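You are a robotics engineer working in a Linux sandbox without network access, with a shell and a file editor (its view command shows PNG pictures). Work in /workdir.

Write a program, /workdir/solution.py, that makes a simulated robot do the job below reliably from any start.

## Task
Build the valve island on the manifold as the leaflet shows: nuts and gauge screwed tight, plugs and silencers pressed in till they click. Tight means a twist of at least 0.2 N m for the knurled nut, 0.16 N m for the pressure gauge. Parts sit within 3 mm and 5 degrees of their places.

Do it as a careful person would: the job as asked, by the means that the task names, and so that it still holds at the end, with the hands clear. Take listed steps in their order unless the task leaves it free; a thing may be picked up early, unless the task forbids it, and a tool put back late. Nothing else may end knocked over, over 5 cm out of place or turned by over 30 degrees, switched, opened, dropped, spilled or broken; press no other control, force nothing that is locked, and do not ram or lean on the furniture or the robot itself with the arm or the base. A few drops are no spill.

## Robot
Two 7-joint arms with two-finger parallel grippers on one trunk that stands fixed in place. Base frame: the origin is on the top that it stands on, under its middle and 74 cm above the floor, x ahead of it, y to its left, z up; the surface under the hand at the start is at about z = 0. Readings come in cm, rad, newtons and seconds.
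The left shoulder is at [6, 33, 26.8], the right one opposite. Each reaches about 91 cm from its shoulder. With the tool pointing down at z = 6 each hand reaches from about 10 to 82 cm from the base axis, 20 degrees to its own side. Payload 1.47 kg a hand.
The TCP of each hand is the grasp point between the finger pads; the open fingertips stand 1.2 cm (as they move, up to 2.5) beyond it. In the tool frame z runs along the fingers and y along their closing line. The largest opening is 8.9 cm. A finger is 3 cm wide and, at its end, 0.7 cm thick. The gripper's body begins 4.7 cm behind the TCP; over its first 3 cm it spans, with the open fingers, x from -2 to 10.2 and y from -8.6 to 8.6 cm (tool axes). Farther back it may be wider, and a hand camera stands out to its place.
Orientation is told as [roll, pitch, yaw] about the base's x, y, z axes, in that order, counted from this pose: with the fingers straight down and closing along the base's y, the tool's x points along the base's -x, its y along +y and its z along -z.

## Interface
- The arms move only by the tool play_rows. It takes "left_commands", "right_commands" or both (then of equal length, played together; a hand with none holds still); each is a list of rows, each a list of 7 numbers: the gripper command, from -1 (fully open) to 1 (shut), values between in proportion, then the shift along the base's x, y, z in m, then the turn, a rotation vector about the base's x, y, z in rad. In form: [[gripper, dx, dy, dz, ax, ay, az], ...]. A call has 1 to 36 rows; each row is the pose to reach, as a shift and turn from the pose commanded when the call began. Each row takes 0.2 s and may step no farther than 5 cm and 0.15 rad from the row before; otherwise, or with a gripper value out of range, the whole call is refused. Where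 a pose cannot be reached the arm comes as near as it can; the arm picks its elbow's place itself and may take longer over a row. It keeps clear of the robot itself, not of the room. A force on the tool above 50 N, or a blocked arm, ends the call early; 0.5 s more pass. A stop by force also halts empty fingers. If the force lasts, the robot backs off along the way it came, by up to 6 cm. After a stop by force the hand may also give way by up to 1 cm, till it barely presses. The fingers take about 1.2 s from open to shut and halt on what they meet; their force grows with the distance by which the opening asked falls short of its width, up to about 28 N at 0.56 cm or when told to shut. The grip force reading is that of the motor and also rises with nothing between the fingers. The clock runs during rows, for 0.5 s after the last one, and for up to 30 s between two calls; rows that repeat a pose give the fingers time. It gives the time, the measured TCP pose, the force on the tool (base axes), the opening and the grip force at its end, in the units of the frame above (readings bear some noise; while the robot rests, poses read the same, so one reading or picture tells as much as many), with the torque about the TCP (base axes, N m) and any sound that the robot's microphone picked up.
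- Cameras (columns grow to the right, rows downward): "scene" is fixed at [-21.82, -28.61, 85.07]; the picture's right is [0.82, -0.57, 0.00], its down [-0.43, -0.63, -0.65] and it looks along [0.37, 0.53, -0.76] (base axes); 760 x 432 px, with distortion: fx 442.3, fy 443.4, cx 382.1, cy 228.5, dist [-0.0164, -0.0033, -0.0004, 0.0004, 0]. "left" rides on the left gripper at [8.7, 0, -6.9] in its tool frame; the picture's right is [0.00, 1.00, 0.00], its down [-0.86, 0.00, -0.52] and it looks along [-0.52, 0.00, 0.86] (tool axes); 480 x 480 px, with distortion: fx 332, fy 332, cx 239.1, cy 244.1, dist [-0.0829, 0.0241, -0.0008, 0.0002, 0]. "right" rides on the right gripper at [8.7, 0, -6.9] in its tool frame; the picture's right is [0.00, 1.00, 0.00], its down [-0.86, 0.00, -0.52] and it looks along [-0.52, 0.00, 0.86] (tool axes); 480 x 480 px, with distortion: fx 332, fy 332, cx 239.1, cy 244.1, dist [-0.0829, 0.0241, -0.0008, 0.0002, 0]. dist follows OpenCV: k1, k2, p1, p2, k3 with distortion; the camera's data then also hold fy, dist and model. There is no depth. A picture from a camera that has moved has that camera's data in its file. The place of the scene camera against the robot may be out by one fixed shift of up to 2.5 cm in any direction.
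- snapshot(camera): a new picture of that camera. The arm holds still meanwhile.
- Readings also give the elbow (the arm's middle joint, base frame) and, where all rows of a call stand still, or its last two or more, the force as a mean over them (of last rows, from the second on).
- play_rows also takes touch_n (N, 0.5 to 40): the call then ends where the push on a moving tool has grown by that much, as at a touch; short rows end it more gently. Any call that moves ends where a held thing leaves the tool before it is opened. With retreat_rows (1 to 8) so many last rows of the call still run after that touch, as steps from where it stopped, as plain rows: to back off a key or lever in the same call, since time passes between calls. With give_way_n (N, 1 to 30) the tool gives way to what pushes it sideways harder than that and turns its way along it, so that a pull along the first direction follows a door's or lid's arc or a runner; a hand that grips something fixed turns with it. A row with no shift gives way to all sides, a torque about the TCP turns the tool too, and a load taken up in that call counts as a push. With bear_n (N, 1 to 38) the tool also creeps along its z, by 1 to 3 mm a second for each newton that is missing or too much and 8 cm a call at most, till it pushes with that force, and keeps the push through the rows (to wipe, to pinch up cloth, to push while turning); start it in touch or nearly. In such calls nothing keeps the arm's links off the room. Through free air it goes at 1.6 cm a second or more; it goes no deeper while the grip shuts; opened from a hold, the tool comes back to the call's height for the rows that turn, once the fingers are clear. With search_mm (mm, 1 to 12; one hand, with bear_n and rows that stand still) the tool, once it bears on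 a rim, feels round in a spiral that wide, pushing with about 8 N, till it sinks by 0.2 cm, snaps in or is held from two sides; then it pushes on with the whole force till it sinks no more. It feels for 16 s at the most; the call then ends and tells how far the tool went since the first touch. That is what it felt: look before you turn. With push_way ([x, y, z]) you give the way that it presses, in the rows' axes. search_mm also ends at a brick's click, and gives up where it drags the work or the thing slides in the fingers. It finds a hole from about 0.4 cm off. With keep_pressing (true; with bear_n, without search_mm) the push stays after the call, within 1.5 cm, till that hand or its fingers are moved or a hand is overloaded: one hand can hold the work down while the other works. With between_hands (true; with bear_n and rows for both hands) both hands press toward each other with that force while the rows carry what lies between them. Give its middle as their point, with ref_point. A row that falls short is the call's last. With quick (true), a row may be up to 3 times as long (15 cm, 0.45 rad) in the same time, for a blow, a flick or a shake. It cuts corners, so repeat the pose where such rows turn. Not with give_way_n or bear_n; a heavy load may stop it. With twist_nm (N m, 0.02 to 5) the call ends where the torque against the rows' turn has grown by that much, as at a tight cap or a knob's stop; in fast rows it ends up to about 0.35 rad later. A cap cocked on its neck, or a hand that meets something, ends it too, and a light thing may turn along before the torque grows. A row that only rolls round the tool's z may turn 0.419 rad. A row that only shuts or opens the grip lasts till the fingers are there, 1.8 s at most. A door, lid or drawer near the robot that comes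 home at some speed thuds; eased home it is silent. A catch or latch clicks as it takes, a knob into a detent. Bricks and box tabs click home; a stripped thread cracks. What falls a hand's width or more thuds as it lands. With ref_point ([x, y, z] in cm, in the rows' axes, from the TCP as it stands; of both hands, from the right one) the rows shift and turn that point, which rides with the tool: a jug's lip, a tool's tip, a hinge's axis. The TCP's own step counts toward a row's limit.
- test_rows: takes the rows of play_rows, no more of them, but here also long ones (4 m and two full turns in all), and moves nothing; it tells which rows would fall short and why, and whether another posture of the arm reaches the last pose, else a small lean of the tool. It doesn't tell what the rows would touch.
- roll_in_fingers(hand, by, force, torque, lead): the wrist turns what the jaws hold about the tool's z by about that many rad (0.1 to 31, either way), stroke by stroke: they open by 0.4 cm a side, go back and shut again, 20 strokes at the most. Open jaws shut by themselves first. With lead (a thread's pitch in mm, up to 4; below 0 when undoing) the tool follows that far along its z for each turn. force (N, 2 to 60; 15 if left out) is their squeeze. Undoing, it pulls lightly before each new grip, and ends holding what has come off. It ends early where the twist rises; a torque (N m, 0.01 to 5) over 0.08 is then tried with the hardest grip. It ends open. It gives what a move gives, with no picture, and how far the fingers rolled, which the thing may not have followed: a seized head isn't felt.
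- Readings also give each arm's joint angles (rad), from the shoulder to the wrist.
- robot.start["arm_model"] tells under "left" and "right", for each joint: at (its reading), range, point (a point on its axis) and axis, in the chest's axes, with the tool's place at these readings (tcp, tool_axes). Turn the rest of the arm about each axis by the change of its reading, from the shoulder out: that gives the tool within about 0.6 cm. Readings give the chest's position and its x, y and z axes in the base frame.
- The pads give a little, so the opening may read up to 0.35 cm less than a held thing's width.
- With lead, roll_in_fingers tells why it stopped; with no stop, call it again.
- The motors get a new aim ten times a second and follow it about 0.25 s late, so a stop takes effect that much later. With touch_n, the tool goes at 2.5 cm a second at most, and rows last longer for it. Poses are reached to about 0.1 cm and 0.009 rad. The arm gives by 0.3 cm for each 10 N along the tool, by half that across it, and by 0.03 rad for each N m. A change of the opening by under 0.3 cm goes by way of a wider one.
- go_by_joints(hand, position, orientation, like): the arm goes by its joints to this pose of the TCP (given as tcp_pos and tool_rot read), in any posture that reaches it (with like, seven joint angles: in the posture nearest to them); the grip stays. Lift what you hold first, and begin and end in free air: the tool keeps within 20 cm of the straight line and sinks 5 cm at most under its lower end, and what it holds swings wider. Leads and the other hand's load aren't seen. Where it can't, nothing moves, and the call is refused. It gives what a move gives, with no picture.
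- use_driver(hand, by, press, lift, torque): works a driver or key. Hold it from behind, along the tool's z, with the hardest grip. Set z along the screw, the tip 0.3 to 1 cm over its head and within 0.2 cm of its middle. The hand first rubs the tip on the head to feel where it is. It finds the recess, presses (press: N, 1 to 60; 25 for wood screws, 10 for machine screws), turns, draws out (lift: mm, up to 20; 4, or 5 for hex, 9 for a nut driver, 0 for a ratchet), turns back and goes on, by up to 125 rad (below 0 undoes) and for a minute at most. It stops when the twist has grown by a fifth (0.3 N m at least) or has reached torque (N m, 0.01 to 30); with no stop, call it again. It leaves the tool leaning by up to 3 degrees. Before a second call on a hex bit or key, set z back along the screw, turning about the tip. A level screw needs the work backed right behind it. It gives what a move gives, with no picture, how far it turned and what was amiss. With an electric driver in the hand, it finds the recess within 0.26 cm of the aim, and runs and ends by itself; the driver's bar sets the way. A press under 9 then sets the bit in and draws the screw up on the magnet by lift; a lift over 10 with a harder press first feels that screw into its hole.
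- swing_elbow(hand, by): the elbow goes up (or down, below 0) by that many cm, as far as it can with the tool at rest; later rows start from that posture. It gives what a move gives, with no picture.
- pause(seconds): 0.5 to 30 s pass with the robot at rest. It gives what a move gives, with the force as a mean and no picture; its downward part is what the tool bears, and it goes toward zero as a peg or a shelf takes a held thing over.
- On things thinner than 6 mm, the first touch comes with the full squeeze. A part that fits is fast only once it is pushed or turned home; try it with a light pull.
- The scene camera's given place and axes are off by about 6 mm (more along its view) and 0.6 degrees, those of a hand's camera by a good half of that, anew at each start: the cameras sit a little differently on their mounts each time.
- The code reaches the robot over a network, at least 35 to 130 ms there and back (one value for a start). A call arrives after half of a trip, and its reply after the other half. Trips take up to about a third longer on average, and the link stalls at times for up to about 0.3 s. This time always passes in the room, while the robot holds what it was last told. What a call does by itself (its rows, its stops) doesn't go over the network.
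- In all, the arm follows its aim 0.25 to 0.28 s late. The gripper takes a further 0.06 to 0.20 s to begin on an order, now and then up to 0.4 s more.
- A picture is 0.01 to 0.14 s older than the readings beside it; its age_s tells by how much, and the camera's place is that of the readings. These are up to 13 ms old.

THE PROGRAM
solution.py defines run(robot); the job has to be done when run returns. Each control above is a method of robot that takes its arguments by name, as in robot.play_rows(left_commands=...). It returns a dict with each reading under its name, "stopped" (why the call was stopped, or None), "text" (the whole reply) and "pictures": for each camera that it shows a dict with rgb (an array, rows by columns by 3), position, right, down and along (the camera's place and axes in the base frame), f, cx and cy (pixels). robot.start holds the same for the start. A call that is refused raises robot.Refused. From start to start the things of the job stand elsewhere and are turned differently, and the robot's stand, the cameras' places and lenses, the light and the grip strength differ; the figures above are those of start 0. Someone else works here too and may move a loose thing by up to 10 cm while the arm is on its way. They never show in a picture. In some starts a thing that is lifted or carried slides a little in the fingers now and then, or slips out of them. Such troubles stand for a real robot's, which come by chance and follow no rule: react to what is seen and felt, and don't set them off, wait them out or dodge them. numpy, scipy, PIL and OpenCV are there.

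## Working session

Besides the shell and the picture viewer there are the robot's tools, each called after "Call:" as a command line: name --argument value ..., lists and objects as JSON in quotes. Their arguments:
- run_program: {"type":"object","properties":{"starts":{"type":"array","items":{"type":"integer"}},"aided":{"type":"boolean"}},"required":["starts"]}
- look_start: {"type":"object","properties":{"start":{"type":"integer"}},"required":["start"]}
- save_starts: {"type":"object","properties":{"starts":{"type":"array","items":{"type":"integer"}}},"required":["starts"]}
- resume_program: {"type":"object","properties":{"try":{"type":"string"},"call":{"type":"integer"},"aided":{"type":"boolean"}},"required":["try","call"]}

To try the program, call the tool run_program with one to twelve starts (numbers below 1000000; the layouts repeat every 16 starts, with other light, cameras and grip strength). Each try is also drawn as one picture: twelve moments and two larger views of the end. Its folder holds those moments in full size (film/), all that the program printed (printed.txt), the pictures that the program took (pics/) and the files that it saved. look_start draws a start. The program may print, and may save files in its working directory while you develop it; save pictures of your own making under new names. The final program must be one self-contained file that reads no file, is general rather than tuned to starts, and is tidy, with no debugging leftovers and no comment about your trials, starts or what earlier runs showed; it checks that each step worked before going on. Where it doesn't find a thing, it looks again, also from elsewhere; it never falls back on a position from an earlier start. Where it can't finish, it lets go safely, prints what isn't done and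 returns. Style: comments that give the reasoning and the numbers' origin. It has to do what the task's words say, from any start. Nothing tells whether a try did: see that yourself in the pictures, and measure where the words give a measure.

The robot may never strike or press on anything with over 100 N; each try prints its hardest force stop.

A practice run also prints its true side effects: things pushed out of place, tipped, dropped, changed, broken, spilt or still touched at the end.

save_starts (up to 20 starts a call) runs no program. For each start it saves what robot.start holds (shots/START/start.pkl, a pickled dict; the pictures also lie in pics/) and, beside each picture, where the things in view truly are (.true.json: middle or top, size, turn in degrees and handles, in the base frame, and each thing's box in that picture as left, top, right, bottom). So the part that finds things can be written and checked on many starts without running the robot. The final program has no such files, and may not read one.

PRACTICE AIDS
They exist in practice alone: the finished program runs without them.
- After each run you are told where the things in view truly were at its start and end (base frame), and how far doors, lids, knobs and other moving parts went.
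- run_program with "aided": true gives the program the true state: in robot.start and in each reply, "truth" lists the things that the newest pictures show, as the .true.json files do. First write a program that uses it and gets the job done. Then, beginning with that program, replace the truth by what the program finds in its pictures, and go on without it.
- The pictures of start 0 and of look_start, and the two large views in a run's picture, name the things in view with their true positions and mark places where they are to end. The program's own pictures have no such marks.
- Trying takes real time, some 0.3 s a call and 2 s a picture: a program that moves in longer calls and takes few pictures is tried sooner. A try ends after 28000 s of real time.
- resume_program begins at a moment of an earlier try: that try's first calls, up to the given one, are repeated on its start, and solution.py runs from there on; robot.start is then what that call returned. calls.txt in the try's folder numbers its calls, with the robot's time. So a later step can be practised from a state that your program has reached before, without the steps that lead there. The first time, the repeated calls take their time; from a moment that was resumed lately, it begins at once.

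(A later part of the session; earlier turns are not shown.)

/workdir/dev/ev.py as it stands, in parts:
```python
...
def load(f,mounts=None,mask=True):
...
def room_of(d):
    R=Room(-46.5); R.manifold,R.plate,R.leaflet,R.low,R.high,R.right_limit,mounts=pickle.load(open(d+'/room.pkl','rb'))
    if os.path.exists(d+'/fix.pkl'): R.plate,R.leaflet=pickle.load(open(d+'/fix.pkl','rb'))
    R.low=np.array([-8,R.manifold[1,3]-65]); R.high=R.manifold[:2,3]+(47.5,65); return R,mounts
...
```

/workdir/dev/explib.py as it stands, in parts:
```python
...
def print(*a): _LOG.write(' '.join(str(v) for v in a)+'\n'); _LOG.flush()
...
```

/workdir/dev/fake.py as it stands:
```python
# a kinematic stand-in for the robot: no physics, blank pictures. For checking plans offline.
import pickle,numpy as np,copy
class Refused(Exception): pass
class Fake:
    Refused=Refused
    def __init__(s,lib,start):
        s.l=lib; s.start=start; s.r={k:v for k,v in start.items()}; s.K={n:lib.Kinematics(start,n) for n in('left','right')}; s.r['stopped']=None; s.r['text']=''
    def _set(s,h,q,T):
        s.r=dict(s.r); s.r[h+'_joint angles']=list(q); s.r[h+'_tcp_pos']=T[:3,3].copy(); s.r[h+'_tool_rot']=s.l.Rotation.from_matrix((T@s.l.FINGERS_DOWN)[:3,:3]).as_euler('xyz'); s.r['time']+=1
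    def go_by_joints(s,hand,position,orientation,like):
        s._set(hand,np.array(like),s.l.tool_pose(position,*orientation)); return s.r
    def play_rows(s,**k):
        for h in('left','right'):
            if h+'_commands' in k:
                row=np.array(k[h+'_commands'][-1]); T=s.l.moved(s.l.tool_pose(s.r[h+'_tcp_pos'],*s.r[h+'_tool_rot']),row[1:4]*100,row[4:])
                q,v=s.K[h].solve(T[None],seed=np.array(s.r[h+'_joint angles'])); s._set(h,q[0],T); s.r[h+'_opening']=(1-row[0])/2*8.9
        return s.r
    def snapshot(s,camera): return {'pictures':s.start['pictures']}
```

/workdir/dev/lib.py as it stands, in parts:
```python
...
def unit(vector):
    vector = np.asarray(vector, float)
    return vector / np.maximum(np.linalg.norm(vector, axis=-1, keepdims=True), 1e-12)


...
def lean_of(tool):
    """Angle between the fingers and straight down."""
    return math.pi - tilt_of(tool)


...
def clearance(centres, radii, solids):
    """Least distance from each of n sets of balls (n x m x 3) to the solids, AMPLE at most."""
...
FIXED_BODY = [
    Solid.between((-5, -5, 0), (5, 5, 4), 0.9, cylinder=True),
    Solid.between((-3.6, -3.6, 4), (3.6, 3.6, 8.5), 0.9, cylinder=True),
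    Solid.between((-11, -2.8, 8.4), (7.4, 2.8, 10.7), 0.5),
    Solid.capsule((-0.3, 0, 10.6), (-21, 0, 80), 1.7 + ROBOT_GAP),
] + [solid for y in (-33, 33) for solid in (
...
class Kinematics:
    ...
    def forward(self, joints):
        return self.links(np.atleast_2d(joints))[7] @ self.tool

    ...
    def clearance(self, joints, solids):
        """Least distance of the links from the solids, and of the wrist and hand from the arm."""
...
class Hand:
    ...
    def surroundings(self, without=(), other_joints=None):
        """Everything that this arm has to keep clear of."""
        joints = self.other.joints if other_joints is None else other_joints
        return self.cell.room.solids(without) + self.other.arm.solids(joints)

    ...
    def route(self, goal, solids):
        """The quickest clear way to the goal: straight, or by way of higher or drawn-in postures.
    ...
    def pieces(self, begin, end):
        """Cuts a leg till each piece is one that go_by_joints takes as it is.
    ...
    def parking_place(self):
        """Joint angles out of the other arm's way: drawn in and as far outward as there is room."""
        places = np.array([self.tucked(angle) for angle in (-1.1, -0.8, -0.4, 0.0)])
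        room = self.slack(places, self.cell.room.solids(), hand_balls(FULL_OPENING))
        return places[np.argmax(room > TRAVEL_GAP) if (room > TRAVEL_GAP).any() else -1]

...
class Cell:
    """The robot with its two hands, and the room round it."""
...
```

View /tmp/a.png

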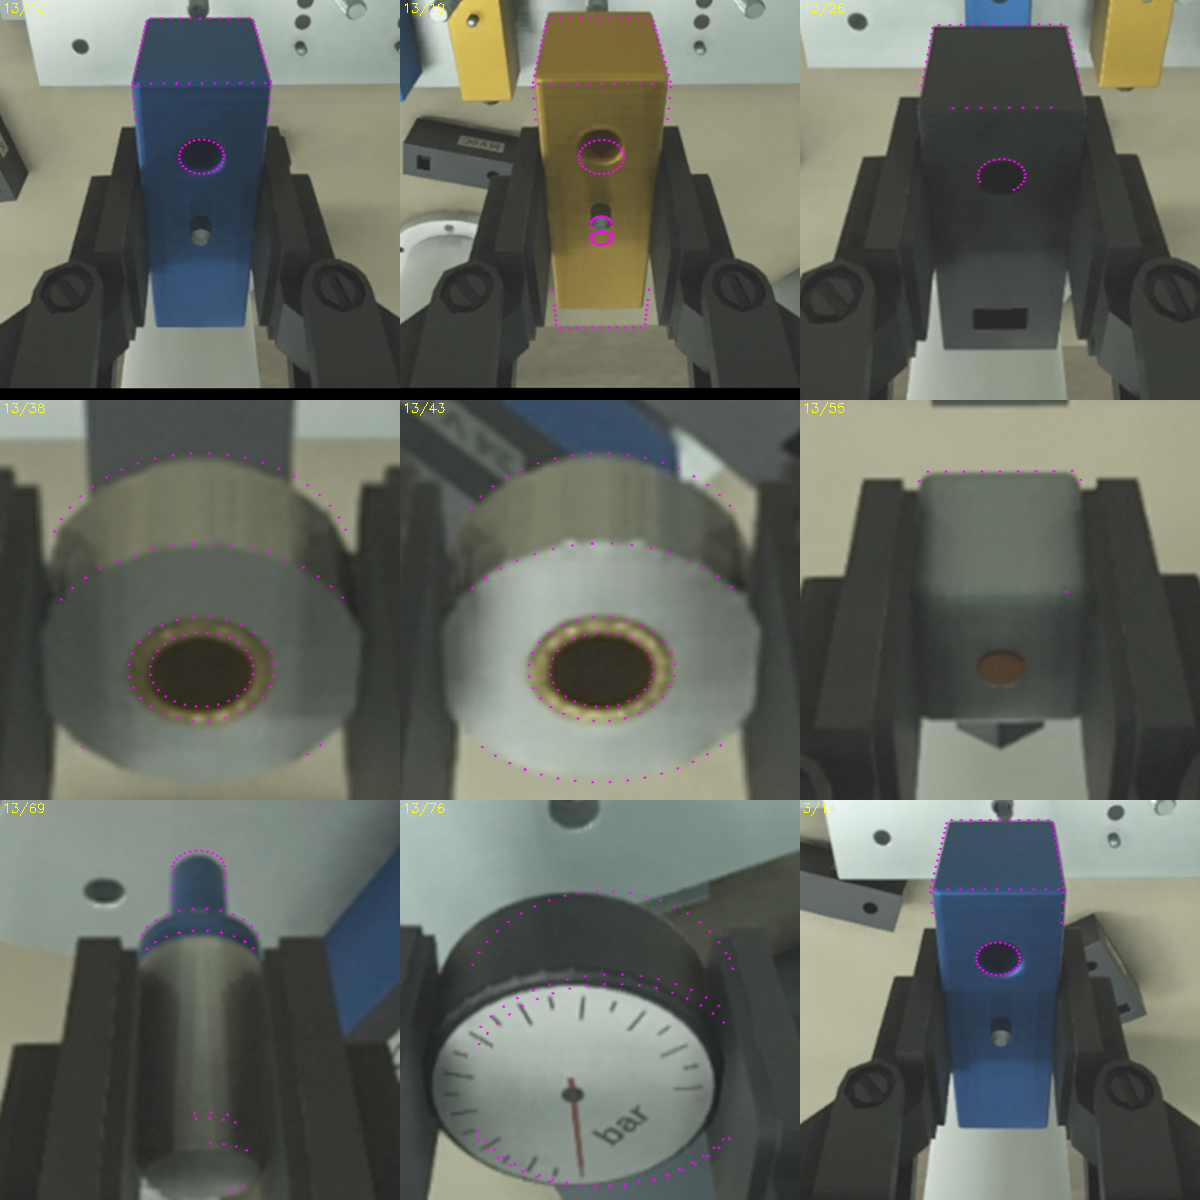

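```bash
cd /workdir; for s in 0 3 9 13; do echo == $s; grep -E "ports|calibrated|picture.*(cal|over)" runs/018_start$s/log.txt | cut -c1-200 | awk '/picture/{p=$3" "$4" "$5; next} {print p, $0; p=""}'; done; awk '$1>=1550 && $1<=1575' runs/018_start13/log.txt | cut -c1-250
```

```text
== 0
0 right over   10.3    ports None
1 right over   14.2    ports None
2 right over   17.7    ports None
3 left over   24.2    ports (6, '[20.92 23.77 -0.  ] yaw -0.1 tilt 0.0')
4 left over   26.5    ports None
5 left over   29.4    ports (12, '[20.8  23.88 -0.  ] yaw -0.1 tilt 0.0')
   29.4 calibrated 2 of 2 [20.99 23.95 -0.  ] yaw -0.2 tilt 0.0 misfit 0.05 [array([ 8.64, -0.02, -7.09]), array([ 8.75,  0.09, -6.89])]
6 left cal   34.5    ports (12, '[20.87 24.15 -0.  ] yaw -0.2 tilt 0.0')
7 left cal   37.9    ports (12, '[20.88 23.88 -0.  ] yaw -0.2 tilt 0.0')
8 left cal   43.4    ports (12, '[21.17 24.01 -0.  ] yaw -0.3 tilt 0.0')
9 right cal   53.2    ports (12, '[20.76 24.15 -0.  ] yaw 0.1 tilt 0.0')
10 right cal   57.6    ports (12, '[20.7  23.94 -0.  ] yaw 0.1 tilt 0.0')
11 right cal   64.6    ports (7, '[21.33 24.   -0.  ] yaw 0.2 tilt 0.0')
   64.6 calibrated 8 of 8 [21.   23.99 -0.  ] yaw 0.1 tilt 0.0 misfit 0.09 [array([ 8.51, -0.27, -7.18]), array([ 8.11,  0.28, -6.61])]
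== 3
0 right over   16.3    ports None
1 right over   20.1    ports None
2 right over   23.4    ports None
3 left over   29.9    ports (10, '[30.86 24.19 -0.  ] yaw 0.0 tilt 0.0')
4 left over   32.0    ports None
5 left over   34.7    ports (12, '[30.73 24.01 -0.  ] yaw 0.0 tilt 0.0')
   34.7 calibrated 2 of 2 [31.   24.05 -0.  ] yaw 0.2 tilt 0.0 misfit 0.06 [array([ 9.34,  0.06, -7.42]), array([ 8.58,  0.03, -6.92])]
6 left cal   39.1    ports (12, '[31.12 23.95 -0.  ] yaw 0.2 tilt 0.0')
7 left cal   45.2    ports (12, '[30.91 24.04 -0.  ] yaw 0.2 tilt 0.0')
8 left cal   47.6    ports (12, '[30.98 23.9  -0.  ] yaw 0.2 tilt 0.0')
9 right cal   55.8    ports (12, '[31.21 23.97 -0.  ] yaw -0.1 tilt 0.0')
10 right cal   59.4    ports (12, '[31.01 24.3  -0.  ] yaw -0.1 tilt 0.0')
11 right cal   64.9    ports (10, '[31.01 23.72 -0.  ] yaw -0.2 tilt 0.0')
   64.9 calibrated 8 of 8 [31.01 23.99 -0.  ] yaw 0.1 tilt 0.0 misfit 0.14 [array([ 9.39,  0.26, -7.44]), array([ 8.55, -0.01, -6.67])]
== 9
0 right over   12.0    ports (8, '[ 20.87 -11.22  -0.  ] yaw -0.4 tilt 0.0')
1 right over   14.3    ports None
2 right over   17.1    ports (12, '[ 21.04 -11.33  -0.  ] yaw -0.4 tilt 0.0')
3 left over   23.4    ports (7, '[ 20.55 -11.83  -0.  ] yaw -168.3 tilt 0.0')
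4 left over   25.8    ports None
5 left over   28.6    ports (12, '[ 20.31 -10.96  -0.  ] yaw -0.2 tilt 0.0')
   28.6 calibrated 3 of 4 [ 21.   -11.06  -0.  ] yaw -0.2 tilt 0.0 misfit 0.08 [array([ 8.54, -0.28, -6.4 ]), array([ 8.75,  0.09, -6.8 ])]
6 left cal   32.8    ports (12, '[ 21.   -11.09  -0.  ] yaw -0.2 tilt 0.0')
7 left cal   37.5    ports (12, '[ 21.05 -10.99  -0.  ] yaw -0.1 tilt 0.0')
8 left cal   40.4    ports (11, '[ 21.01 -10.98  -0.  ] yaw -0.0 tilt 0.0')
9 right cal   48.8    ports (12, '[ 21.1  -10.96  -0.  ] yaw -0.4 tilt 0.0')
10 right cal   54.0    ports (12, '[ 20.99 -11.08  -0.  ] yaw -0.3 tilt 0.0')
11 right cal   57.1    ports (12, '[ 20.89 -11.    -0.  ] yaw -0.3 tilt 0.0')
   57.1 calibrated 9 of 10 [ 20.99 -11.    -0.  ] yaw -0.3 tilt 0.0 misfit 0.12 [array([ 8.38, -0.12, -6.28]), array([ 8.76, -0.1 , -6.8 ])]
== 13
0 right over   11.2    ports None
1 right over   15.1    ports None
2 right over   18.5    ports None
3 left over   25.2    ports (10, '[31.02 24.03 -0.  ] yaw 0.2 tilt 0.0')
4 left over   27.3    ports None
5 left over   30.0    ports (12, '[31.08 24.09 -0.  ] yaw 0.2 tilt 0.0')
   30.0 calibrated 2 of 2 [30.96 24.15 -0.  ] yaw 0.3 tilt 0.0 misfit 0.06 [array([ 8.31,  0.19, -6.64]), array([ 8.75, -0.11, -6.9 ])]
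6 left cal   34.4    ports (12, '[30.94 24.17 -0.  ] yaw 0.3 tilt 0.0')
7 left cal   39.6    ports (12, '[30.88 23.9  -0.  ] yaw 0.3 tilt 0.0')
8 left cal   42.5    ports (12, '[31.14 23.9  -0.  ] yaw 0.4 tilt 0.0')
9 right cal   50.5    ports (12, '[31.25 24.4  -0.  ] yaw -0.3 tilt 0.0')
10 right cal   54.2    ports (12, '[30.62 24.14 -0.  ] yaw -0.3 tilt 0.0')
11 right cal   59.9    ports (10, '[31.38 23.93 -0.  ] yaw -0.2 tilt 0.0')
   59.9 calibrated 8 of 8 [31.   24.01 -0.  ] yaw -0.0 tilt 0.0 misfit 0.14 [array([ 8.42, -0.13, -6.62]), array([ 8.38, -0.75, -7.44])]
1550.3      l rows2  [28.56, 39.15, 11.93] err [0.02 0.04 0.06] F [-0.4, 0.3, 1.4] Tz 0.01 op 2.34 0.10 q3,7 0.00 0.89  
1550.3    picture 74 left seated
1550.3    SEATED near silencer support 0.48 [-0.1  -0.18  0.16] [-0.04  0.01 -0.  ] 
1550.3 SEAT gauge
1550.3    plan gauge [54.74 -7.64  1.94] tilt 0 sharp 23 direct right cost 0.7 w4.2 0.3 at [54.74 -7.64  4.22] lean 0 open 5.4 q [ 0.48  0.37  0.    1.86 -0.    0.91  0.42] | 0.4 at [31.    9.01  5.92] lean 0 open 5.0 q [ 1.03  0.21  0.    2.13 -0.  
1552.8      l go dq 0.01 [18.61, 57.93, 40.91] err [-0.02  0.03  0.09] F [-0.5, 0.4, -0.5] Tz 0.00 op 2.34 0.00 q3,7 0.00 -0.00  
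1554.4      r rows2  [33.91, -32.96, 40.82] err [-0.01  0.02 -0.  ] F [0.1, -0.7, -0.1] Tz 0.00 op 5.42 0.10 q3,7 0.00 -0.00  
1555.5      r go dq 0.00 [33.84, -32.96, 45.85] err [-0.04 -0.01  0.03] F [-0.8, -0.2, 0.3] Tz 0.01 op 5.42 0.00 q3,7 0.00 -0.00  
1558.0      r go dq 0.01 [54.72, -7.68, 12.41] err [-0.02 -0.04 -0.01] F [-0.3, -0.3, -0.2] Tz 0.02 op 5.42 0.10 q3,7 0.01 0.43  
1558.0    picture 75 right hover
1558.0    seen True sharp 17 
1558.0    plan gauge [54.65 -7.35  1.94] tilt 0 sharp 17 direct right cost 0.2 w4.2 0.0 at [54.65 -7.35  4.22] lean 0 open 5.4 q [ 0.48  0.38  0.    1.86 -0.    0.91  0.51] | 0.2 at [31.    9.01  5.92] lean 0 open 5.0 q [ 1.03  0.21  0.    2.13 -0.  
1563.2      r rows1  [54.68, -7.37, 12.38] err [ 0.03 -0.02 -0.04] F [0.0, -0.1, 0.3] Tz -0.02 op 5.42 0.00 q3,7 0.00 0.51  
1566.6      r rows14 {'touch_n': 6} [54.64, -7.36, 5.38] err [-0.01 -0.01 -0.04] F [-0.3, 0.1, 0.5] Tz 0.03 op 5.42 0.00 q3,7 0.00 0.51  
1568.2      r rows5 {'touch_n': 6} [54.68, -7.31, 4.26] err [0.03 0.04 0.04] F [0.3, 0.1, -0.1] Tz 0.04 op 5.42 0.00 q3,7 0.00 0.51  
1570.5      r rows2  [54.67, -7.32, 4.26] err [0.02 0.03 0.04] F [-0.1, -0.2, -0.3] Tz -0.04 op 4.18 26.40 q3,7 0.00 0.51  
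1571.5      r rows2  [54.63, -7.36, 5.42] err [-0.02 -0.01  0.  ] F [-0.1, -1.1, 0.0] Tz 0.00 op 4.18 26.50 q3,7 0.00 0.51  
1572.8      r rows3  [54.61, -7.35, 12.41] err [-0.04  0.   -0.01] F [0.3, -0.1, -0.1] Tz -0.02 op 4.18 26.20 q3,7 0.01 0.51  
1572.8    plan gauge [54.65 -7.35  1.94] tilt 0 sharp 17 direct right cost 0.2 w4.2 0.2 at [31.    9.03  5.96] lean 0 open 5.0 q [ 1.03  0.21  0.    2.13  0.    0.81 -0.14]
1574.5      r go dq 0.04 [31.0, 8.97, 11.62] err [-0.   -0.05 -0.04] F [0.4, 0.6, -0.8] Tz 0.03 op 4.18 26.80 q3,7 0.04 -0.14  
1574.5    picture 76 right hold
1574.5    hold gauge support 0.24 change [-0.   -0.    0.01] [0.   0.01 0.  ]  
```

```bash
cd /workdir; F='s/stopped in row \([0-9]*\) (.* hand): the force on the tool changed.*/TOUCH \1/'; grep -E " hold|seen|SEAT|pressed" runs/018_start3/log.txt | grep -v picture | awk '$1>250 && $1<620' | cut -c1-220; awk '$1>=255 && $1<=290' runs/018_start9/log.txt | sed -e "$F" | cut -c1-260;  grep -E " hold|seen|SEAT|pressed" runs/018_start9/log.txt | grep -v picture | awk '$1<255 || $1>320' | cut -c1-220
```

```text
 250.5    seen True sharp 17 TRUTH off [ 0.07  0.03 -0.1 ] dyaw 0.5 tilt 0.0/0
 264.0    hold gold valve support 0.53 change [-0.06  0.    0.02] [0.   0.01 0.  ] TRUTH off [ 0.06 -0.03  0.01] dyaw 0.2 tilt 0.2/0 TRUTH off [-0.01 -0.03 -0.01] dyaw 0.2 tilt 0.2/0
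 278.9    SEATED gold valve of station 2 support 0.90 [-0.01 -0.04  0.11] [-0.   -0.02  0.  ] TRUTH off [ 0.07 -0.01 -0.1 ] dyaw 0.1 tilt 0.0/0
 278.9 SEAT gold valve of station 3
 282.7    seen True sharp 17 TRUTH off [ 0.04 -0.01 -0.1 ] dyaw -0.5 tilt 0.0/0
 298.3    hold gold valve support 0.54 change [-0.06 -0.    0.01] [-0.  0.  0.] TRUTH off [-0.02 -0.02 -0.02] dyaw 0.2 tilt 0.3/1 TRUTH off [-0.09 -0.02 -0.03] dyaw 0.2 tilt 0.1/1
 373.4    hold gold valve support 0.51 change [-0.06 -0.    0.01] [-0.  0.  0.] TRUTH off [ 0.01 -0.02 -0.08] dyaw 0.1 tilt 0.2/0 TRUTH off [-0.06 -0.02 -0.09] dyaw 0.1 tilt 0.4/0
 389.4    SEATED gold valve of station 3 support 0.88 [-0.01 -0.02  0.07] [-0.   -0.02  0.  ] TRUTH off [ 0.08 -0.01 -0.1 ] dyaw 0.1 tilt 0.0/0
 389.4 SEAT blue valve of station 4
 393.9    seen True sharp 18 TRUTH off [ 0.   -0.08 -0.1 ] dyaw 0.3 tilt 0.0/0
 406.4    hold blue valve support 0.65 change [ 0.01 -0.   -0.05] [-0.    0.02  0.  ] TRUTH off [ 0.02  0.   -0.02] dyaw 0.0 tilt 0.1/0 TRUTH off [-0.01  0.    0.03] dyaw 0.0 tilt 1.3/0
 431.6    SEATED blue valve of station 4 support 0.83 [-0.02  0.02  0.03] [ 0.   -0.03 -0.  ] TRUTH off [ 0.09 -0.01 -0.1 ] dyaw 0.1 tilt 0.0/0
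 431.6 SEAT coil of station 1
 438.6    seen True sharp 16 TRUTH off [-0.02  0.05 -0.02] dyaw 0.4 tilt 0.0/0
 452.0    hold coil support 0.71 change [ 0.07 -0.   -0.26] [ 0.   -0.03 -0.  ] TRUTH off [-0.02  0.01 -0.05] dyaw -0.2 tilt 0.2/0 TRUTH off [0.09 0.01 0.21] dyaw -0.2 tilt 1.6/0
 453.0    hold coil support 0.64 change [ 0.   -0.   -0.01] [ 0. -0. -0.] TRUTH off [ 0.09 -0.    0.3 ] dyaw 0.1 tilt 0.1/1 TRUTH off [ 0.1 -0.   0.3] dyaw 0.1 tilt 0.2/1
 480.2    hold coil support 0.61 change [-0.03 -0.    0.01] [ 0.   -0.01 -0.  ] TRUTH off [ 0.04 -0.05  0.25] dyaw -0.1 tilt 0.2/1 TRUTH off [ 0.03 -0.05  0.24] dyaw -0.1 tilt 0.7/1
 554.7    hold coil support 0.62 change [-0.03 -0.    0.03] [ 0.   -0.01  0.  ] TRUTH off [0.01 0.01 0.2 ] dyaw 0.2 tilt 0.2/0 TRUTH off [-0.01  0.01  0.17] dyaw 0.2 tilt 0.8/0
 584.8    hold coil support 0.75 change [-0.04 -0.    0.02] [ 0.   -0.02 -0.  ] TRUTH off [0.01 0.03 0.22] dyaw -0.1 tilt 0.1/0 TRUTH off [-0.01  0.03  0.2 ] dyaw -0.1 tilt 0.8/0
 611.6    hold coil support 0.74 change [-0.04  0.   -0.01] [ 0.   -0.02  0.  ] TRUTH off [ 0.08 -0.04  0.19] dyaw 0.2 tilt 0.1/0 TRUTH off [ 0.07 -0.04  0.2 ] dyaw 0.2 tilt 1.1/0
 256.9      l go dq 0.00 [35.42, 23.3, 11.31] err [-0.03  0.04  0.03] F [0.0, -0.7, 0.3] Tz 0.02 op 3.36 0.10 q3,7 0.00 -0.54  
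 258.2      l rows2  [35.42, 23.25, 11.32] err [-0.03 -0.01  0.04] F [0.5, 0.3, 0.6] Tz -0.01 op 3.95 0.10 q3,7 0.00 -0.54  
 258.2    picture 27 left hover
 258.2    seen True sharp 18 TRUTH off [-0.05  0.   -0.02] dyaw -0.4 tilt 0.0/0
 258.2    plan coil [34.75 24.    1.38] tilt 0 sharp 18 direct left cost 1.3 w2.8 0.1 at [35.36 23.29  3.08] lean 0 open 4.0 q [ 0.32 -0.36  0.    2.76  0.    0.74 -0.54] | 0.7 at [22.17 -2.61  8.88] lean 0 open 3.6 q [ 1.14 -0.19  0.    2.41 -0.    0.93  1.14
 260.1      l rows1  [35.42, 23.25, 11.32] err [ 0.06 -0.04  0.04] F [0.1, 0.3, 1.2] Tz 0.01 op 3.95 0.00 q3,7 0.00 -0.54  
 263.5      l rows14 {'touch_n': 6} [35.38, 23.24, 4.35] err [ 0.02 -0.05  0.07] F [0.6, 0.9, 0.7] Tz -0.01 op 3.95 0.10 q3,7 0.00 -0.54  
 265.1      l rows5 {'touch_n': 6} [35.39, 23.23, 3.11] err [ 0.03 -0.06  0.03] F [0.2, 0.5, 0.1] Tz 0.00 op 3.95 0.10 q3,7 0.00 -0.54  
 266.1      l rows2  [35.32, 23.35, 3.1] err [-0.01  0.01  0.04] F [-0.1, 0.9, 0.4] Tz 0.01 op 3.95 0.10 q3,7 0.00 -0.55  
 267.1      l rows2  [35.41, 23.33, 3.1] err [0.05 0.04 0.05] F [0.9, 0.0, -0.1] Tz -0.02 op 3.95 0.10 q3,7 -0.00 -0.55  
 268.1      l rows2  [35.38, 23.22, 3.14] err [ 0.06 -0.05  0.1 ] F [0.5, 0.5, 0.6] Tz -0.04 op 3.95 0.00 q3,7 0.00 -0.54  
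 270.0      l rows2  [35.33, 23.23, 3.14] err [ 0.01 -0.04  0.1 ] F [0.0, 0.7, 0.7] Tz -0.02 op 2.81 25.10 q3,7 0.00 -0.54  
 271.0      l rows2  [35.34, 23.25, 4.31] err [ 0.02 -0.02  0.03] F [-1.3, -0.3, -1.1] Tz -0.03 op 2.81 24.50 q3,7 0.00 -0.54  
 272.2      l rows3  [35.31, 23.37, 11.26] err [-0.05  0.08 -0.02] F [-1.0, 0.3, -1.4] Tz 0.00 op 2.81 24.70 q3,7 0.00 -0.55  
 272.2    plan coil [34.75 24.    1.38] tilt 0 sharp 18 direct left cost 0.6 w2.8 0.6 at [22.2  -2.61  8.94] lean 0 open 3.6 q [ 1.14 -0.19  0.    2.41 -0.    0.93  1.14]
 275.1      l go dq 0.05 [22.24, -2.65, 17.63] err [ 0.04 -0.04  0.09] F [1.3, 0.0, -0.9] Tz 0.02 op 2.81 24.90 q3,7 0.05 1.13  
 275.1    picture 28 left hold
 275.1    hold coil support 0.34 change [-0.    0.   -0.02] [-0.  0. -0.] TRUTH off [-0.03 -0.05 -0.03] dyaw -0.4 tilt 0.2/0 TRUTH off [-0.04 -0.05 -0.02] dyaw -0.4 tilt 0.3/0
 275.1    hold, better support 0.54 change [ 0.52  0.   -0.53] [-0.   0.1  0. ] TRUTH off [ 0.36 -0.05  0.48] dyaw -0.4 tilt 5.5/0
 275.1    plan coil [34.75 24.    1.38] tilt 0 sharp 18 direct left cost 0.7 w2.8 0.7 at [21.93 -2.61  8.36] lean 5 open 3.6 q [ 1.1  -0.15  0.    2.38  0.1   0.96  1.03]
 276.8      l go dq 0.01 [22.36, -2.59, 16.97] err [0.05 0.02 0.03] F [-0.2, 0.4, -1.1] Tz 0.00 op 2.81 25.10 q3,7 0.01 1.03  
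 276.8    picture 29 left hold
 276.8    hold coil support 0.62 change [ 0.02 -0.   -0.02] [-0.  0.  0.] TRUTH off [0.36 0.02 0.49] dyaw 0.6 tilt 0.1/5 TRUTH off [0.38 0.02 0.5 ] dyaw 0.6 tilt 0.2/5
 279.8      l rows9 {'touch_n': 8} [22.02, -2.74, 13.19] err [ 0.05 -0.13 -0.  ] F [0.4, 0.4, 0.7] Tz -0.02 op 2.81 25.30 q3,7 0.03 1.03 TOUCH 9
 280.9      l rows2  [22.33, -2.6, 16.88] err [ 0.02  0.01 -0.06] F [0.6, 0.3, -1.2] Tz 0.03 op 2.81 24.60 q3,7 0.03 1.03  
 280.9 TROUBLE something is in the way over the place of the coil of station 1
 280.9    plan coil [34.75 24.    1.38] tilt 0 sharp 18 direct left cost 0.7 w2.8 0.7 at [21.93 -2.61  8.36] lean 5 open 3.6 q [ 1.1  -0.15  0.    2.38  0.1   0.96  1.03]
 280.9    picture 30 left hold
 280.9    hold coil support 0.61 change [ 0.01 -0.   -0.01] [-0.  0. -0.] TRUTH off [0.43 0.01 0.4 ] dyaw -0.4 tilt 0.2/6 TRUTH off [0.44 0.01 0.4 ] dyaw -0.4 tilt 0.1/6
 283.9      l rows9 {'touch_n': 8} [22.05, -2.72, 13.17] err [ 0.08 -0.11 -0.01] F [-0.6, 0.6, 0.4] Tz -0.02 op 2.81 25.50 q3,7 0.04 1.02 TOUCH 9
 284.9      l rows2  [22.29, -2.57, 16.93] err [-0.02  0.04 -0.01] F [0.4, 0.0, -1.3] Tz -0.01 op 2.81 24.90 q3,7 0.04 1.03  
 284.9 TROUBLE something is in the way over the place of the coil of station 1
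 284.9    plan coil [34.75 24.    1.38] tilt 0 sharp 18 direct left cost 0.7 w2.8 0.7 at [21.93 -2.61  8.36] lean 5 open 3.6 q [ 1.1  -0.15  0.    2.38  0.1   0.96  1.03]
 285.9      l go dq 0.04 [22.29, -2.61, 16.98] err [-0.02 -0.    0.04] F [0.3, 0.1, -0.8] Tz 0.00 op 2.81 24.80 q3,7 0.04 1.03  
 285.9    picture 31 left hold
 285.9    hold coil support 0.61 change [ 0.01  0.   -0.01] [0. 0. 0.] TRUTH off [ 0.4  -0.01  0.49] dyaw -0.3 tilt 0.2/5 TRUTH off [ 0.4  -0.01  0.5 ] dyaw -0.3 tilt 0.3/5
 288.7      l rows9 {'touch_n': 8} [21.96, -2.65, 13.19] err [-0.01 -0.04  0.  ] F [-0.7, 0.5, 0.5] Tz 0.04 op 2.81 25.20 q3,7 0.06 1.02 TOUCH 9
 289.8      l rows2  [22.3, -2.47, 16.84] err [-0.01  0.14 -0.1 ] F [0.0, 0.4, -1.1] Tz 0.00 op 2.81 25.10 q3,7 0.05 1.03  
 289.8 TROUBLE something is in the way over the place of the coil of station 1
 289.8    plan coil [34.75 24.    1.38] tilt 0 sharp 18 direct left cost 0.7 w2.8 0.7 at [21.93 -2.61  8.36] lean 5 open 3.6 q [ 1.1  -0.15  0.    2.38  0.1   0.96  1.03]
  57.1 SEAT blue valve of station 1
  81.9    seen True sharp 18 TRUTH off [-0.03 -0.03 -0.1 ] dyaw -0.3 tilt 0.0/0
  95.5    hold blue valve support 0.75 change [-0.08  0.    0.05] [-0. -0. -0.] TRUTH off [ 0.05 -0.03 -0.1 ] dyaw -0.3 tilt 0.1/0 TRUTH off [ 0.13 -0.03 -0.15] dyaw -0.3 tilt 0.2/0
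 110.7    SEATED blue valve of station 1 support 0.89 [ 0.07  0.06 -0.15] [ 0.01 -0.   -0.01] TRUTH off [ 0.  -0.  -0.1] dyaw -0.3 tilt 0.0/0
 110.7 SEAT gold valve of station 2
 116.0    seen True sharp 18 TRUTH off [-0.06 -0.05 -0.1 ] dyaw -1.0 tilt 0.0/0
 128.9    hold gold valve support 0.79 change [ 0.   -0.    0.01] [0. 0. 0.] TRUTH off [-0.04 -0.04 -0.09] dyaw -0.2 tilt 0.1/0 TRUTH off [-0.04 -0.04 -0.1 ] dyaw -0.2 tilt 0.3/0
 158.6    SEATED gold valve of station 2 support 0.87 [-0.09 -0.02  0.02] [-0.   -0.01  0.  ] TRUTH off [ 0.08 -0.   -0.1 ] dyaw -0.3 tilt 0.0/0
 158.6 SEAT gold valve of station 3
 167.2    seen True sharp 17 TRUTH off [ 0.13  0.07 -0.1 ] dyaw -0.2 tilt 0.0/0
 182.1    seen False sharp 5 TRUTH off [-7.97 -4.53 -0.1 ] dyaw -11.2 tilt 0.0/0
 188.3    seen True sharp 17 TRUTH off [-0.1   0.03 -0.1 ] dyaw -0.8 tilt 0.0/0
 202.8    hold gold valve support 0.39 change [-0.04  0.    0.11] [ 0. -0.  0.] TRUTH off [ 0.08  0.04 -0.07] dyaw 0.7 tilt 0.2/0 TRUTH off [ 0.12  0.04 -0.18] dyaw 0.7 tilt 0.4/0
 219.3    SEATED gold valve of station 3 support 0.86 [ 0.09  0.06 -0.14] [-0.01 -0.   -0.01] TRUTH off [ 0.05 -0.   -0.1 ] dyaw -0.3 tilt 0.0/0
 219.3 SEAT blue valve of station 4
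 223.9    seen True sharp 19 TRUTH off [-0.01 -0.1  -0.1 ] dyaw -0.2 tilt 0.0/0
 238.2    hold blue valve support 0.38 change [ 0.02 -0.   -0.03] [0.   0.01 0.  ] TRUTH off [-0.01  0.01 -0.07] dyaw -0.4 tilt 0.0/0 TRUTH off [-0.02  0.01 -0.04] dyaw -0.4 tilt 0.6/0
 254.1    SEATED blue valve of station 4 support 0.86 [ 0.14  0.13 -0.22] [-0.   -0.   -0.01] TRUTH off [-0.08 -0.   -0.1 ] dyaw -0.3 tilt 0.0/0
 254.1 SEAT coil of station 1
 320.2    hold coil support 0.62 change [0.   0.   0.01] [-0.    0.01 -0.  ] TRUTH off [0.39 0.   0.42] dyaw -0.3 tilt 0.0/5 TRUTH off [0.38 0.   0.41] dyaw -0.3 tilt 0.7/5
 325.0    hold coil support 0.64 change [ 0.   -0.    0.02] [-0.    0.02  0.  ] TRUTH off [ 0.42 -0.02  0.44] dyaw -0.3 tilt 0.1/4 TRUTH off [ 0.41 -0.02  0.42] dyaw -0.3 tilt 0.9/4
 329.9    hold coil support 0.60 change [0.01 0.   0.02] [-0.    0.02  0.  ] TRUTH off [0.42 0.01 0.44] dyaw -0.3 tilt 0.1/4 TRUTH off [0.41 0.01 0.42] dyaw -0.3 tilt 1.0/4
 410.9    hold coil support 0.22 change [-0.03  0.    0.03] [-0.    0.06  0.  ] TRUTH off [ 0.52 -0.01  0.36] dyaw -0.1 tilt 0.1/6 TRUTH off [ 0.4  -0.01  0.34] dyaw -0.1 tilt 3.4/6
 410.9    hold, better support 0.78 change [0.03 0.   0.03] [-0.    0.15  0.  ] TRUTH off [ 0.33 -0.01  0.31] dyaw -0.1 tilt 8.9/6
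 412.2    hold coil support 0.67 change [-0.02  0.   -0.01] [ 0.   -0.01 -0.  ] TRUTH off [0.35 0.   0.22] dyaw -0.3 tilt 0.3/3 TRUTH off [0.34 0.   0.23] dyaw -0.3 tilt 0.8/3
```

```bash
cd /workdir/dev; cat > /tmp/g1.py <<'E'
import sys; sys.path.insert(0,'/workdir/dev')
from ev import *
from fake import Fake
def setup(d):
    st=pickle.load(open(d+'/start.pkl','rb')); F=Fake(lib,st); c=Cell(F); R,m=room_of(d); c.room=R
    for h in c.hands: h.mount=m[h.name]
    for h in c.hands:
        q=h.parking_place(); F._set(h.name,q,h.arm.forward(q)[0]); c.reply=F.r; h.aim=h.pose; h.parked=True
    return c,R,F
def show(c,F,a,b):
    h=c.left; a=np.array(a,float); b=np.array(b,float); F._set('left',a,h.arm.forward(a)[0]); F.r['left_opening']=3.5; c.reply=F.r
    path=h.route(b,h.surroundings()); print('path',len(path))
    last=a
    for p,q in zip(path,path[1:]):
        for j in h.pieces(p,q):
            Q=np.linspace(last,j,21); T=h.arm.forward(Q); w=T[:,:3,3]
            d=unit(w[-1]-w[0]); perp=np.linalg.norm(np.cross(w-w[0],d),axis=1).max()
            print('   to',j,w[-1],'lean %.0f maxlean %.0f'%(np.degrees(lean_of(T[-1])),np.degrees(lean_of(T).max())),'stray %.1f sink %.1f'%(perp,min(w[0,2],w[-1,2])-w[:,2].min()),'self %.1f'%h.arm.clearance(Q,FIXED_BODY).min(), 'minJ6 %.2f'%np.abs(Q[:,5]).min())
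            last=j
c,R,F=setup('/workdir/runs/018_start0')
show(c,F,[-0.11,-0.43,0,2.82,0,0.76,-0.35],[0.87,-0.67,-0.5,2.71,2.79,-1.06,-2.49])
show(c,F,[0,0,0,0,0,0,0]+c.left.parking_place(),[-0.03,-0.51,-0.5,2.9,2.5,-0.89,2.34])
show(c,F,[-0.03,-0.51,-0.5,2.9,2.5,-0.89,2.34],[0.02,-0.72,0,2.77,0.01,1.35,0.02])
show(c,F,[-0.03,-0.51,-0.5,2.9,2.5,-0.89,2.34],[0.8,0.54,0,1.7,0.27,0.73,2.18])
c,R,F=setup('/workdir/runs/018_start13')
show(c,F,[0.41,-0.66,0,2.76,0,1.04,0.41],[-0.68,-0.54,0.5,2.85,-2.79,-0.81,0.84])
E
python /tmp/g1.py; tail -5 /workdir/runs/018_start0/calls.txt | cut -c1-400
```

```text
path 2
   to [ 0.38 -0.55 -0.25  2.76  1.4  -0.15 -1.42] [48.24 37.08 25.74] lean 53 maxlean 53 stray 5.9 sink 0.0 self 3.0 minJ6 0.01
   to [ 0.87 -0.67 -0.5   2.71  2.79 -1.06 -2.49] [21.06 32.45 17.7 ] lean 0 maxlean 53 stray 5.1 sink 0.4 self 3.0 minJ6 0.15
path 2
   to [-0.57 -0.56 -0.25  2.49  1.25  0.4   1.17] [40.47 65.86 39.88] lean 67 maxlean 67 stray 5.1 sink 0.0 self 3.0 minJ6 0.40
   to [-0.03 -0.51 -0.5   2.9   2.5  -0.89  2.34] [10.93 47.96 11.43] lean 15 maxlean 67 stray 8.9 sink 0.0 self 2.6 minJ6 0.01
path 2
   to [-0.   -0.61 -0.25  2.83  1.25  0.23  1.18] [45.02 42.57 23.29] lean 52 maxlean 52 stray 10.8 sink 0.1 self 2.6 minJ6 0.01
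   to [ 0.02 -0.72  0.    2.77  0.01  1.35  0.02] [25.63 32.39 17.57] lean 15 maxlean 52 stray 10.1 sink 0.1 self 3.0 minJ6 0.23
path 3
   to [ 0.18 -0.41 -0.38  2.57  1.88 -0.26  2.3 ] [45.08 52.61 24.39] lean 49 maxlean 49 stray 5.5 sink 0.0 self 2.6 minJ6 0.26
   to [ 0.39 -0.3  -0.25  2.25  1.25  0.38  2.26] [60.11 24.1  40.84] lean 65 maxlean 65 stray 5.0 sink 0.0 self 3.0 minJ6 0.00
   to [ 0.8  -0.1   0.    1.59  0.    1.65  2.18] [36.27  1.85 42.21] lean 0 maxlean 65 stray 8.9 sink 0.0 self 3.0 minJ6 0.38
   to [0.8  0.54 0.   1.7  0.27 0.73 2.18] [ 47.97 -14.32  11.34] lean 15 maxlean 15 stray 3.4 sink 0.0 self 3.0 minJ6 0.73
path 3
   to [ 0.41 -0.72  0.    2.48 -0.    1.38  0.41] [31.02 22.14 28.89] lean 0 maxlean 0 stray 0.5 sink 0.0 self 3.0 minJ6 1.04
   to [-0.13 -0.63  0.25  2.66 -1.4   0.29  0.63] [50.09 28.79 32.97] lean 64 maxlean 64 stray 4.5 sink 0.0 self 3.0 minJ6 0.29
   to [-0.68 -0.54  0.5   2.85 -2.79 -0.81  0.84] [19.71 32.02 11.21] lean 0 maxlean 64 stray 7.6 sink 0.0 self 0.7 minJ6 0.01
85 191.6 s play_rows
86 193.2 s play_rows
87 194.2 s play_rows
88 195.4 s play_rows
89 198.6 s go_by_joints
```

```bash
cd /workdir; F='s/stopped in row \([0-9]*\) (.* hand): the force on the tool changed.*as it was reached/TOUCH \1/'; awk '($1>=1350 && $1<=1374) || ($1>=1392 && $1<=1403) || ($1>=1420 && $1<=1442)|| ($1>=1507 && $1<=1519)' runs/018_start13/log.txt | sed -e 's/stopped in row \([0-9]*\) ([a-z]* hand): the force on the tool changed by as much as was asked; the commanded pose now [a-z]*/TOUCH \1/' | cut -c1-220
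```

```text
1350.8      l go dq 0.00 [29.15, 32.43, 17.19] err [-0.03  0.02 -0.  ] F [1.0, 0.0, -1.3] Tz -0.01 op 2.20 28.00 q3,7 -0.00 0.02  
1350.8    picture 57 left hold
1350.8    hold plug support 0.98 change [-0.03  0.    0.03] [ 0. -0.  0.] TRUTH off [-0.22  0.04 -0.22] dyaw -0.2 tilt 0.2/1 TRUTH off [-0.24  0.04 -0.25] dyaw -0.2 tilt 0.1/1
1353.3      l rows9 {'touch_n': 8} [29.01, 32.38, 12.92] err [-0.04 -0.03 -0.02] F [0.4, -0.5, 0.4] Tz 0.01 op 2.20 27.80 q3,7 -0.00 0.02  
1355.7      l rows11 {'touch_n': 8} [28.92, 32.37, 12.31] err [-0.13 -0.04  0.  ] F [-3.9, -1.3, 1.2] Tz -0.01 op 2.20 27.60 q3,7 0.00 0.02 TOUCH 9 
1355.7       height 0.50 
1358.3      l rows10 {'touch_n': 14} [28.92, 32.4, 11.63] err [-0.13 -0.01  0.42] F [-8.4, -0.5, 11.7] Tz 0.02 op 2.20 28.20 q3,7 -0.00 0.02  ['heard: snap']
1358.3       height -0.18 clicked
1360.1      l rows2  [28.91, 32.4, 11.62] err [-0.14 -0.01  0.41] F [0.6, 0.1, 0.1] Tz 0.00 op 2.99 0.10 q3,7 -0.00 0.02  
1361.1      l rows2  [29.03, 32.43, 13.21] err [-0.02  0.02  0.02] F [-0.3, -0.6, -0.1] Tz 0.03 op 2.99 0.00 q3,7 -0.00 0.02  
1362.1      l rows2  [29.11, 32.36, 17.25] err [-0.07 -0.05  0.06] F [0.0, -1.0, 0.3] Tz 0.00 op 2.99 0.10 q3,7 0.00 0.02  
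1362.1    upright left cost 0.03 span 0 [ 0.03 -0.9   0.    2.79 -0.    1.25  0.03]
1363.9      l rows2  [29.12, 32.36, 17.23] err [-0.06 -0.05  0.04] F [1.1, 0.1, -0.2] Tz -0.01 op 0.01 22.80 q3,7 0.00 0.02  
1364.9      l go dq 0.00 [28.78, 32.43, 20.9] err [-0.03  0.02 -0.05] F [1.1, 0.1, -1.0] Tz 0.00 op 0.01 23.10 q3,7 0.00 0.02  
1367.9      l rows12 {'touch_n': 6} [28.81, 32.43, 15.16] err [0.   0.02 0.01] F [-0.1, 0.2, -0.1] Tz 0.01 op 0.01 22.30 q3,7 0.00 0.02  
1371.8      l rows18 {'touch_n': 20} [28.76, 32.35, 13.43] err [-0.05 -0.06  0.  ] F [-1.0, -1.0, 0.5] Tz 0.01 op 0.01 23.20 q3,7 0.00 0.03 TOUCH 17 
1371.8    pressed plug of station 1 -0.02
1373.0      l rows3  [28.79, 32.42, 16.99] err [-0.02  0.01  0.04] F [0.0, -0.4, 0.0] Tz -0.04 op 0.01 22.60 q3,7 -0.00 0.02  
1374.0      l rows2  [28.76, 32.44, 21.0] err [-0.05  0.03  0.05] F [-0.6, 0.5, -0.3] Tz 0.04 op 0.01 22.80 q3,7 -0.00 0.02  
1374.0    picture 58 left seated
1374.0    SEATED plug of station 1 support 0.83 [-0.05  0.01  0.01] [ 0.    0.02 -0.01] TRUTH off [-0.03  0.01  0.  ] dyaw -0.0 tilt 0.0/1
1374.0 SEAT plug of station 2
1374.0    plan plug [ 22.21 -12.87   1.59] tilt 0 sharp 15 direct left cost 2.3 w2.2 0.8 at [ 22.32 -12.83   3.8 ] lean 0 open 3.4 q [ 1.23  0.19  0.    2.13 -0.    0.82  1.62] | 0.5 at [28.39 26.81 11.62] lean 0 open 3.
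1394.5      l rows9 {'touch_n': 8} [28.33, 26.84, 12.77] err [-0.03  0.03  0.03] F [-0.2, 0.6, 0.4] Tz -0.02 op 2.19 27.80 q3,7 0.01 0.27  
1396.8      l rows11 {'touch_n': 8} [28.32, 26.79, 12.13] err [-0.04 -0.02  0.  ] F [-0.1, -0.6, -0.3] Tz 0.02 op 2.19 27.70 q3,7 0.01 0.27 TOUCH 9 
1396.8       height 0.52 
1399.0      l rows10 {'touch_n': 14} [28.29, 26.81, 11.73] err [-0.07 -0.    0.  ] F [2.7, -0.3, -5.3] Tz -0.01 op 2.19 28.10 q3,7 0.01 0.27 TOUCH 8 ['heard: snap']
1399.0       height 0.12 clicked
1400.8      l rows2  [28.29, 26.81, 11.72] err [-0.07 -0.   -0.01] F [-0.3, 0.1, 0.7] Tz -0.01 op 2.98 0.20 q3,7 0.01 0.27  
1401.8      l rows2  [28.28, 26.8, 13.22] err [-0.08 -0.01  0.23] F [-0.5, -0.6, -0.6] Tz -0.01 op 2.98 0.00 q3,7 0.01 0.27  
1402.8      l rows2  [28.32, 26.82, 17.24] err [-0.03  0.01  0.25] F [0.4, 0.5, 0.4] Tz -0.03 op 2.98 0.00 q3,7 0.01 0.27  
1402.8    picture 61 left seated
1402.8    SEATED plug of station 2 support 0.84 [-0.03  0.01  0.12] [ 0.    0.02 -0.01] TRUTH off [-0.03  0.01 -0.1 ] dyaw -0.0 tilt 0.0/0
1402.8 SEAT plug of station 3
1402.8    plan plug [ 24.78 -23.02   1.59] tilt 0 sharp 17 direct left cost 2.3 w2.2 1.2 at [ 24.88 -22.96   3.8 ] lean 0 open 3.4 q [ 1.25  0.51  0.    1.67 -0.    0.97  1.79] | 0.2 at [28.38 21.21 11.62] lean 0 open 3.
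1422.3      l rows9 {'touch_n': 8} [28.02, 21.24, 12.75] err [0.03 0.03 0.02] F [0.7, -0.6, -0.7] Tz 0.02 op 2.21 27.60 q3,7 -0.01 0.50  
1424.5      l rows11 {'touch_n': 8} [27.92, 21.21, 12.13] err [-0.07 -0.    0.  ] F [0.6, -0.9, -0.9] Tz 0.00 op 2.21 27.90 q3,7 -0.00 0.50 TOUCH 8 
1424.5       height 0.53 
1426.6      l rows10 {'touch_n': 14} [27.94, 21.2, 11.82] err [-0.05 -0.01  0.  ] F [2.3, -1.5, -5.4] Tz -0.02 op 2.21 28.30 q3,7 -0.01 0.49 TOUCH 7 
1426.6       height 0.22 
1428.4      l rows2  [27.94, 21.19, 11.82] err [-0.05 -0.02  0.  ] F [0.7, 0.3, 0.0] Tz 0.02 op 2.97 0.00 q3,7 -0.01 0.49  
1429.3      l rows2  [27.99, 21.28, 13.13] err [0.   0.07 0.15] F [-0.1, -0.2, 0.5] Tz 0.02 op 2.97 0.10 q3,7 -0.01 0.49  
1430.3      l rows2  [27.88, 21.26, 17.16] err [-0.09  0.05  0.18] F [0.6, -0.6, 0.3] Tz 0.00 op 2.97 0.00 q3,7 0.00 0.49  
1430.3    upright left cost 0.03 span 0 [ 0.48 -0.77  0.    2.73 -0.    1.18  0.48]
1432.0      l rows2  [27.88, 21.24, 17.17] err [-0.09  0.03  0.19] F [-0.7, -1.0, -0.2] Tz -0.04 op 0.00 22.80 q3,7 0.01 0.50  
1432.9      l go dq 0.01 [28.81, 21.2, 20.96] err [ 0.01 -0.01  0.01] F [0.6, -0.8, 0.5] Tz 0.06 op 0.00 22.80 q3,7 -0.01 0.48  
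1435.9      l rows12 {'touch_n': 6} [28.8, 21.24, 15.15] err [-0.    0.03  0.  ] F [-0.8, 0.0, -0.3] Tz 0.02 op 0.00 22.40 q3,7 -0.00 0.47  
1440.2      l rows18 {'touch_n': 20} [28.89, 21.17, 13.44] err [ 0.09 -0.04  0.  ] F [-0.6, 0.6, 0.5] Tz -0.02 op 0.00 22.90 q3,7 0.00 0.47 TOUCH 18 ['heard: snap']
1440.2    pressed plug of station 3 -0.01
1441.4      l rows3  [28.79, 21.26, 16.87] err [-0.01  0.05 -0.08] F [0.5, -0.5, -0.8] Tz 0.01 op 0.00 22.40 q3,7 0.00 0.47  
1507.1      l go dq 0.02 [34.84, 39.41, 12.09] err [-0.07  0.06  0.03] F [-0.6, 0.5, -0.3] Tz -0.01 op 1.53 28.20 q3,7 -0.02 0.13  
1507.1    picture 69 left hold
1507.1    hold silencer support 0.77 change [-0.07  0.   -0.05] [ 0.   -0.01  0.  ]  
1509.7      l rows9 {'touch_n': 8} [33.91, 38.97, 7.97] err [-0.04  0.02  0.02] F [0.1, -0.6, -0.5] Tz 0.03 op 1.53 28.10 q3,7 -0.02 0.12  
1512.4      l rows11 {'touch_n': 8} [33.87, 38.91, 6.7] err [-0.08 -0.04  0.02] F [1.0, -1.2, 0.5] Tz -0.01 op 1.53 27.90 q3,7 -0.02 0.12  
1512.4       height 0.48 
1515.0      l rows10 {'touch_n': 14} [33.85, 38.93, 6.17] err [-0.1  -0.02  0.  ] F [-0.1, -0.8, 0.2] Tz 0.11 op 1.53 27.30 q3,7 -0.02 0.12 TOUCH 10 ['heard: snap']
1515.0       height -0.05 clicked
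1516.3      l rows2  [33.92, 38.93, 6.17] err [-0.03 -0.02  0.  ] F [0.2, -0.3, -0.1] Tz 0.00 op 2.36 0.00 q3,7 -0.02 0.11  
1517.3      l rows2  [33.94, 38.94, 8.23] err [-0.01 -0.01  0.03] F [0.6, 0.0, 0.2] Tz 0.05 op 2.36 0.00 q3,7 -0.02 0.12  
1518.3      l rows2  [34.87, 39.33, 12.09] err [-0.04 -0.02  0.03] F [0.9, 0.3, 0.1] Tz 0.00 op 2.36 0.10 q3,7 -0.02 0.12  
1518.3    picture 70 left seated
1518.3    SEATED far silencer support 0.69 [-0.08 -0.02  0.11] [-0.01  0.02  0.  ] 
1518.3 SEAT near silencer
1518.3    plan silencer [20.34  5.57  2.23] tilt 0 sharp 16 direct left cost 2.5 w1.6 0.3 at [20.34  5.57  4.25] lean 0 open 2.8 q [ 1.09 -0.39  0.    2.75 -0.    0.78  0.25] | 1.8 at [28.41 38.81  5.67] lean 0 open 2.4 
```

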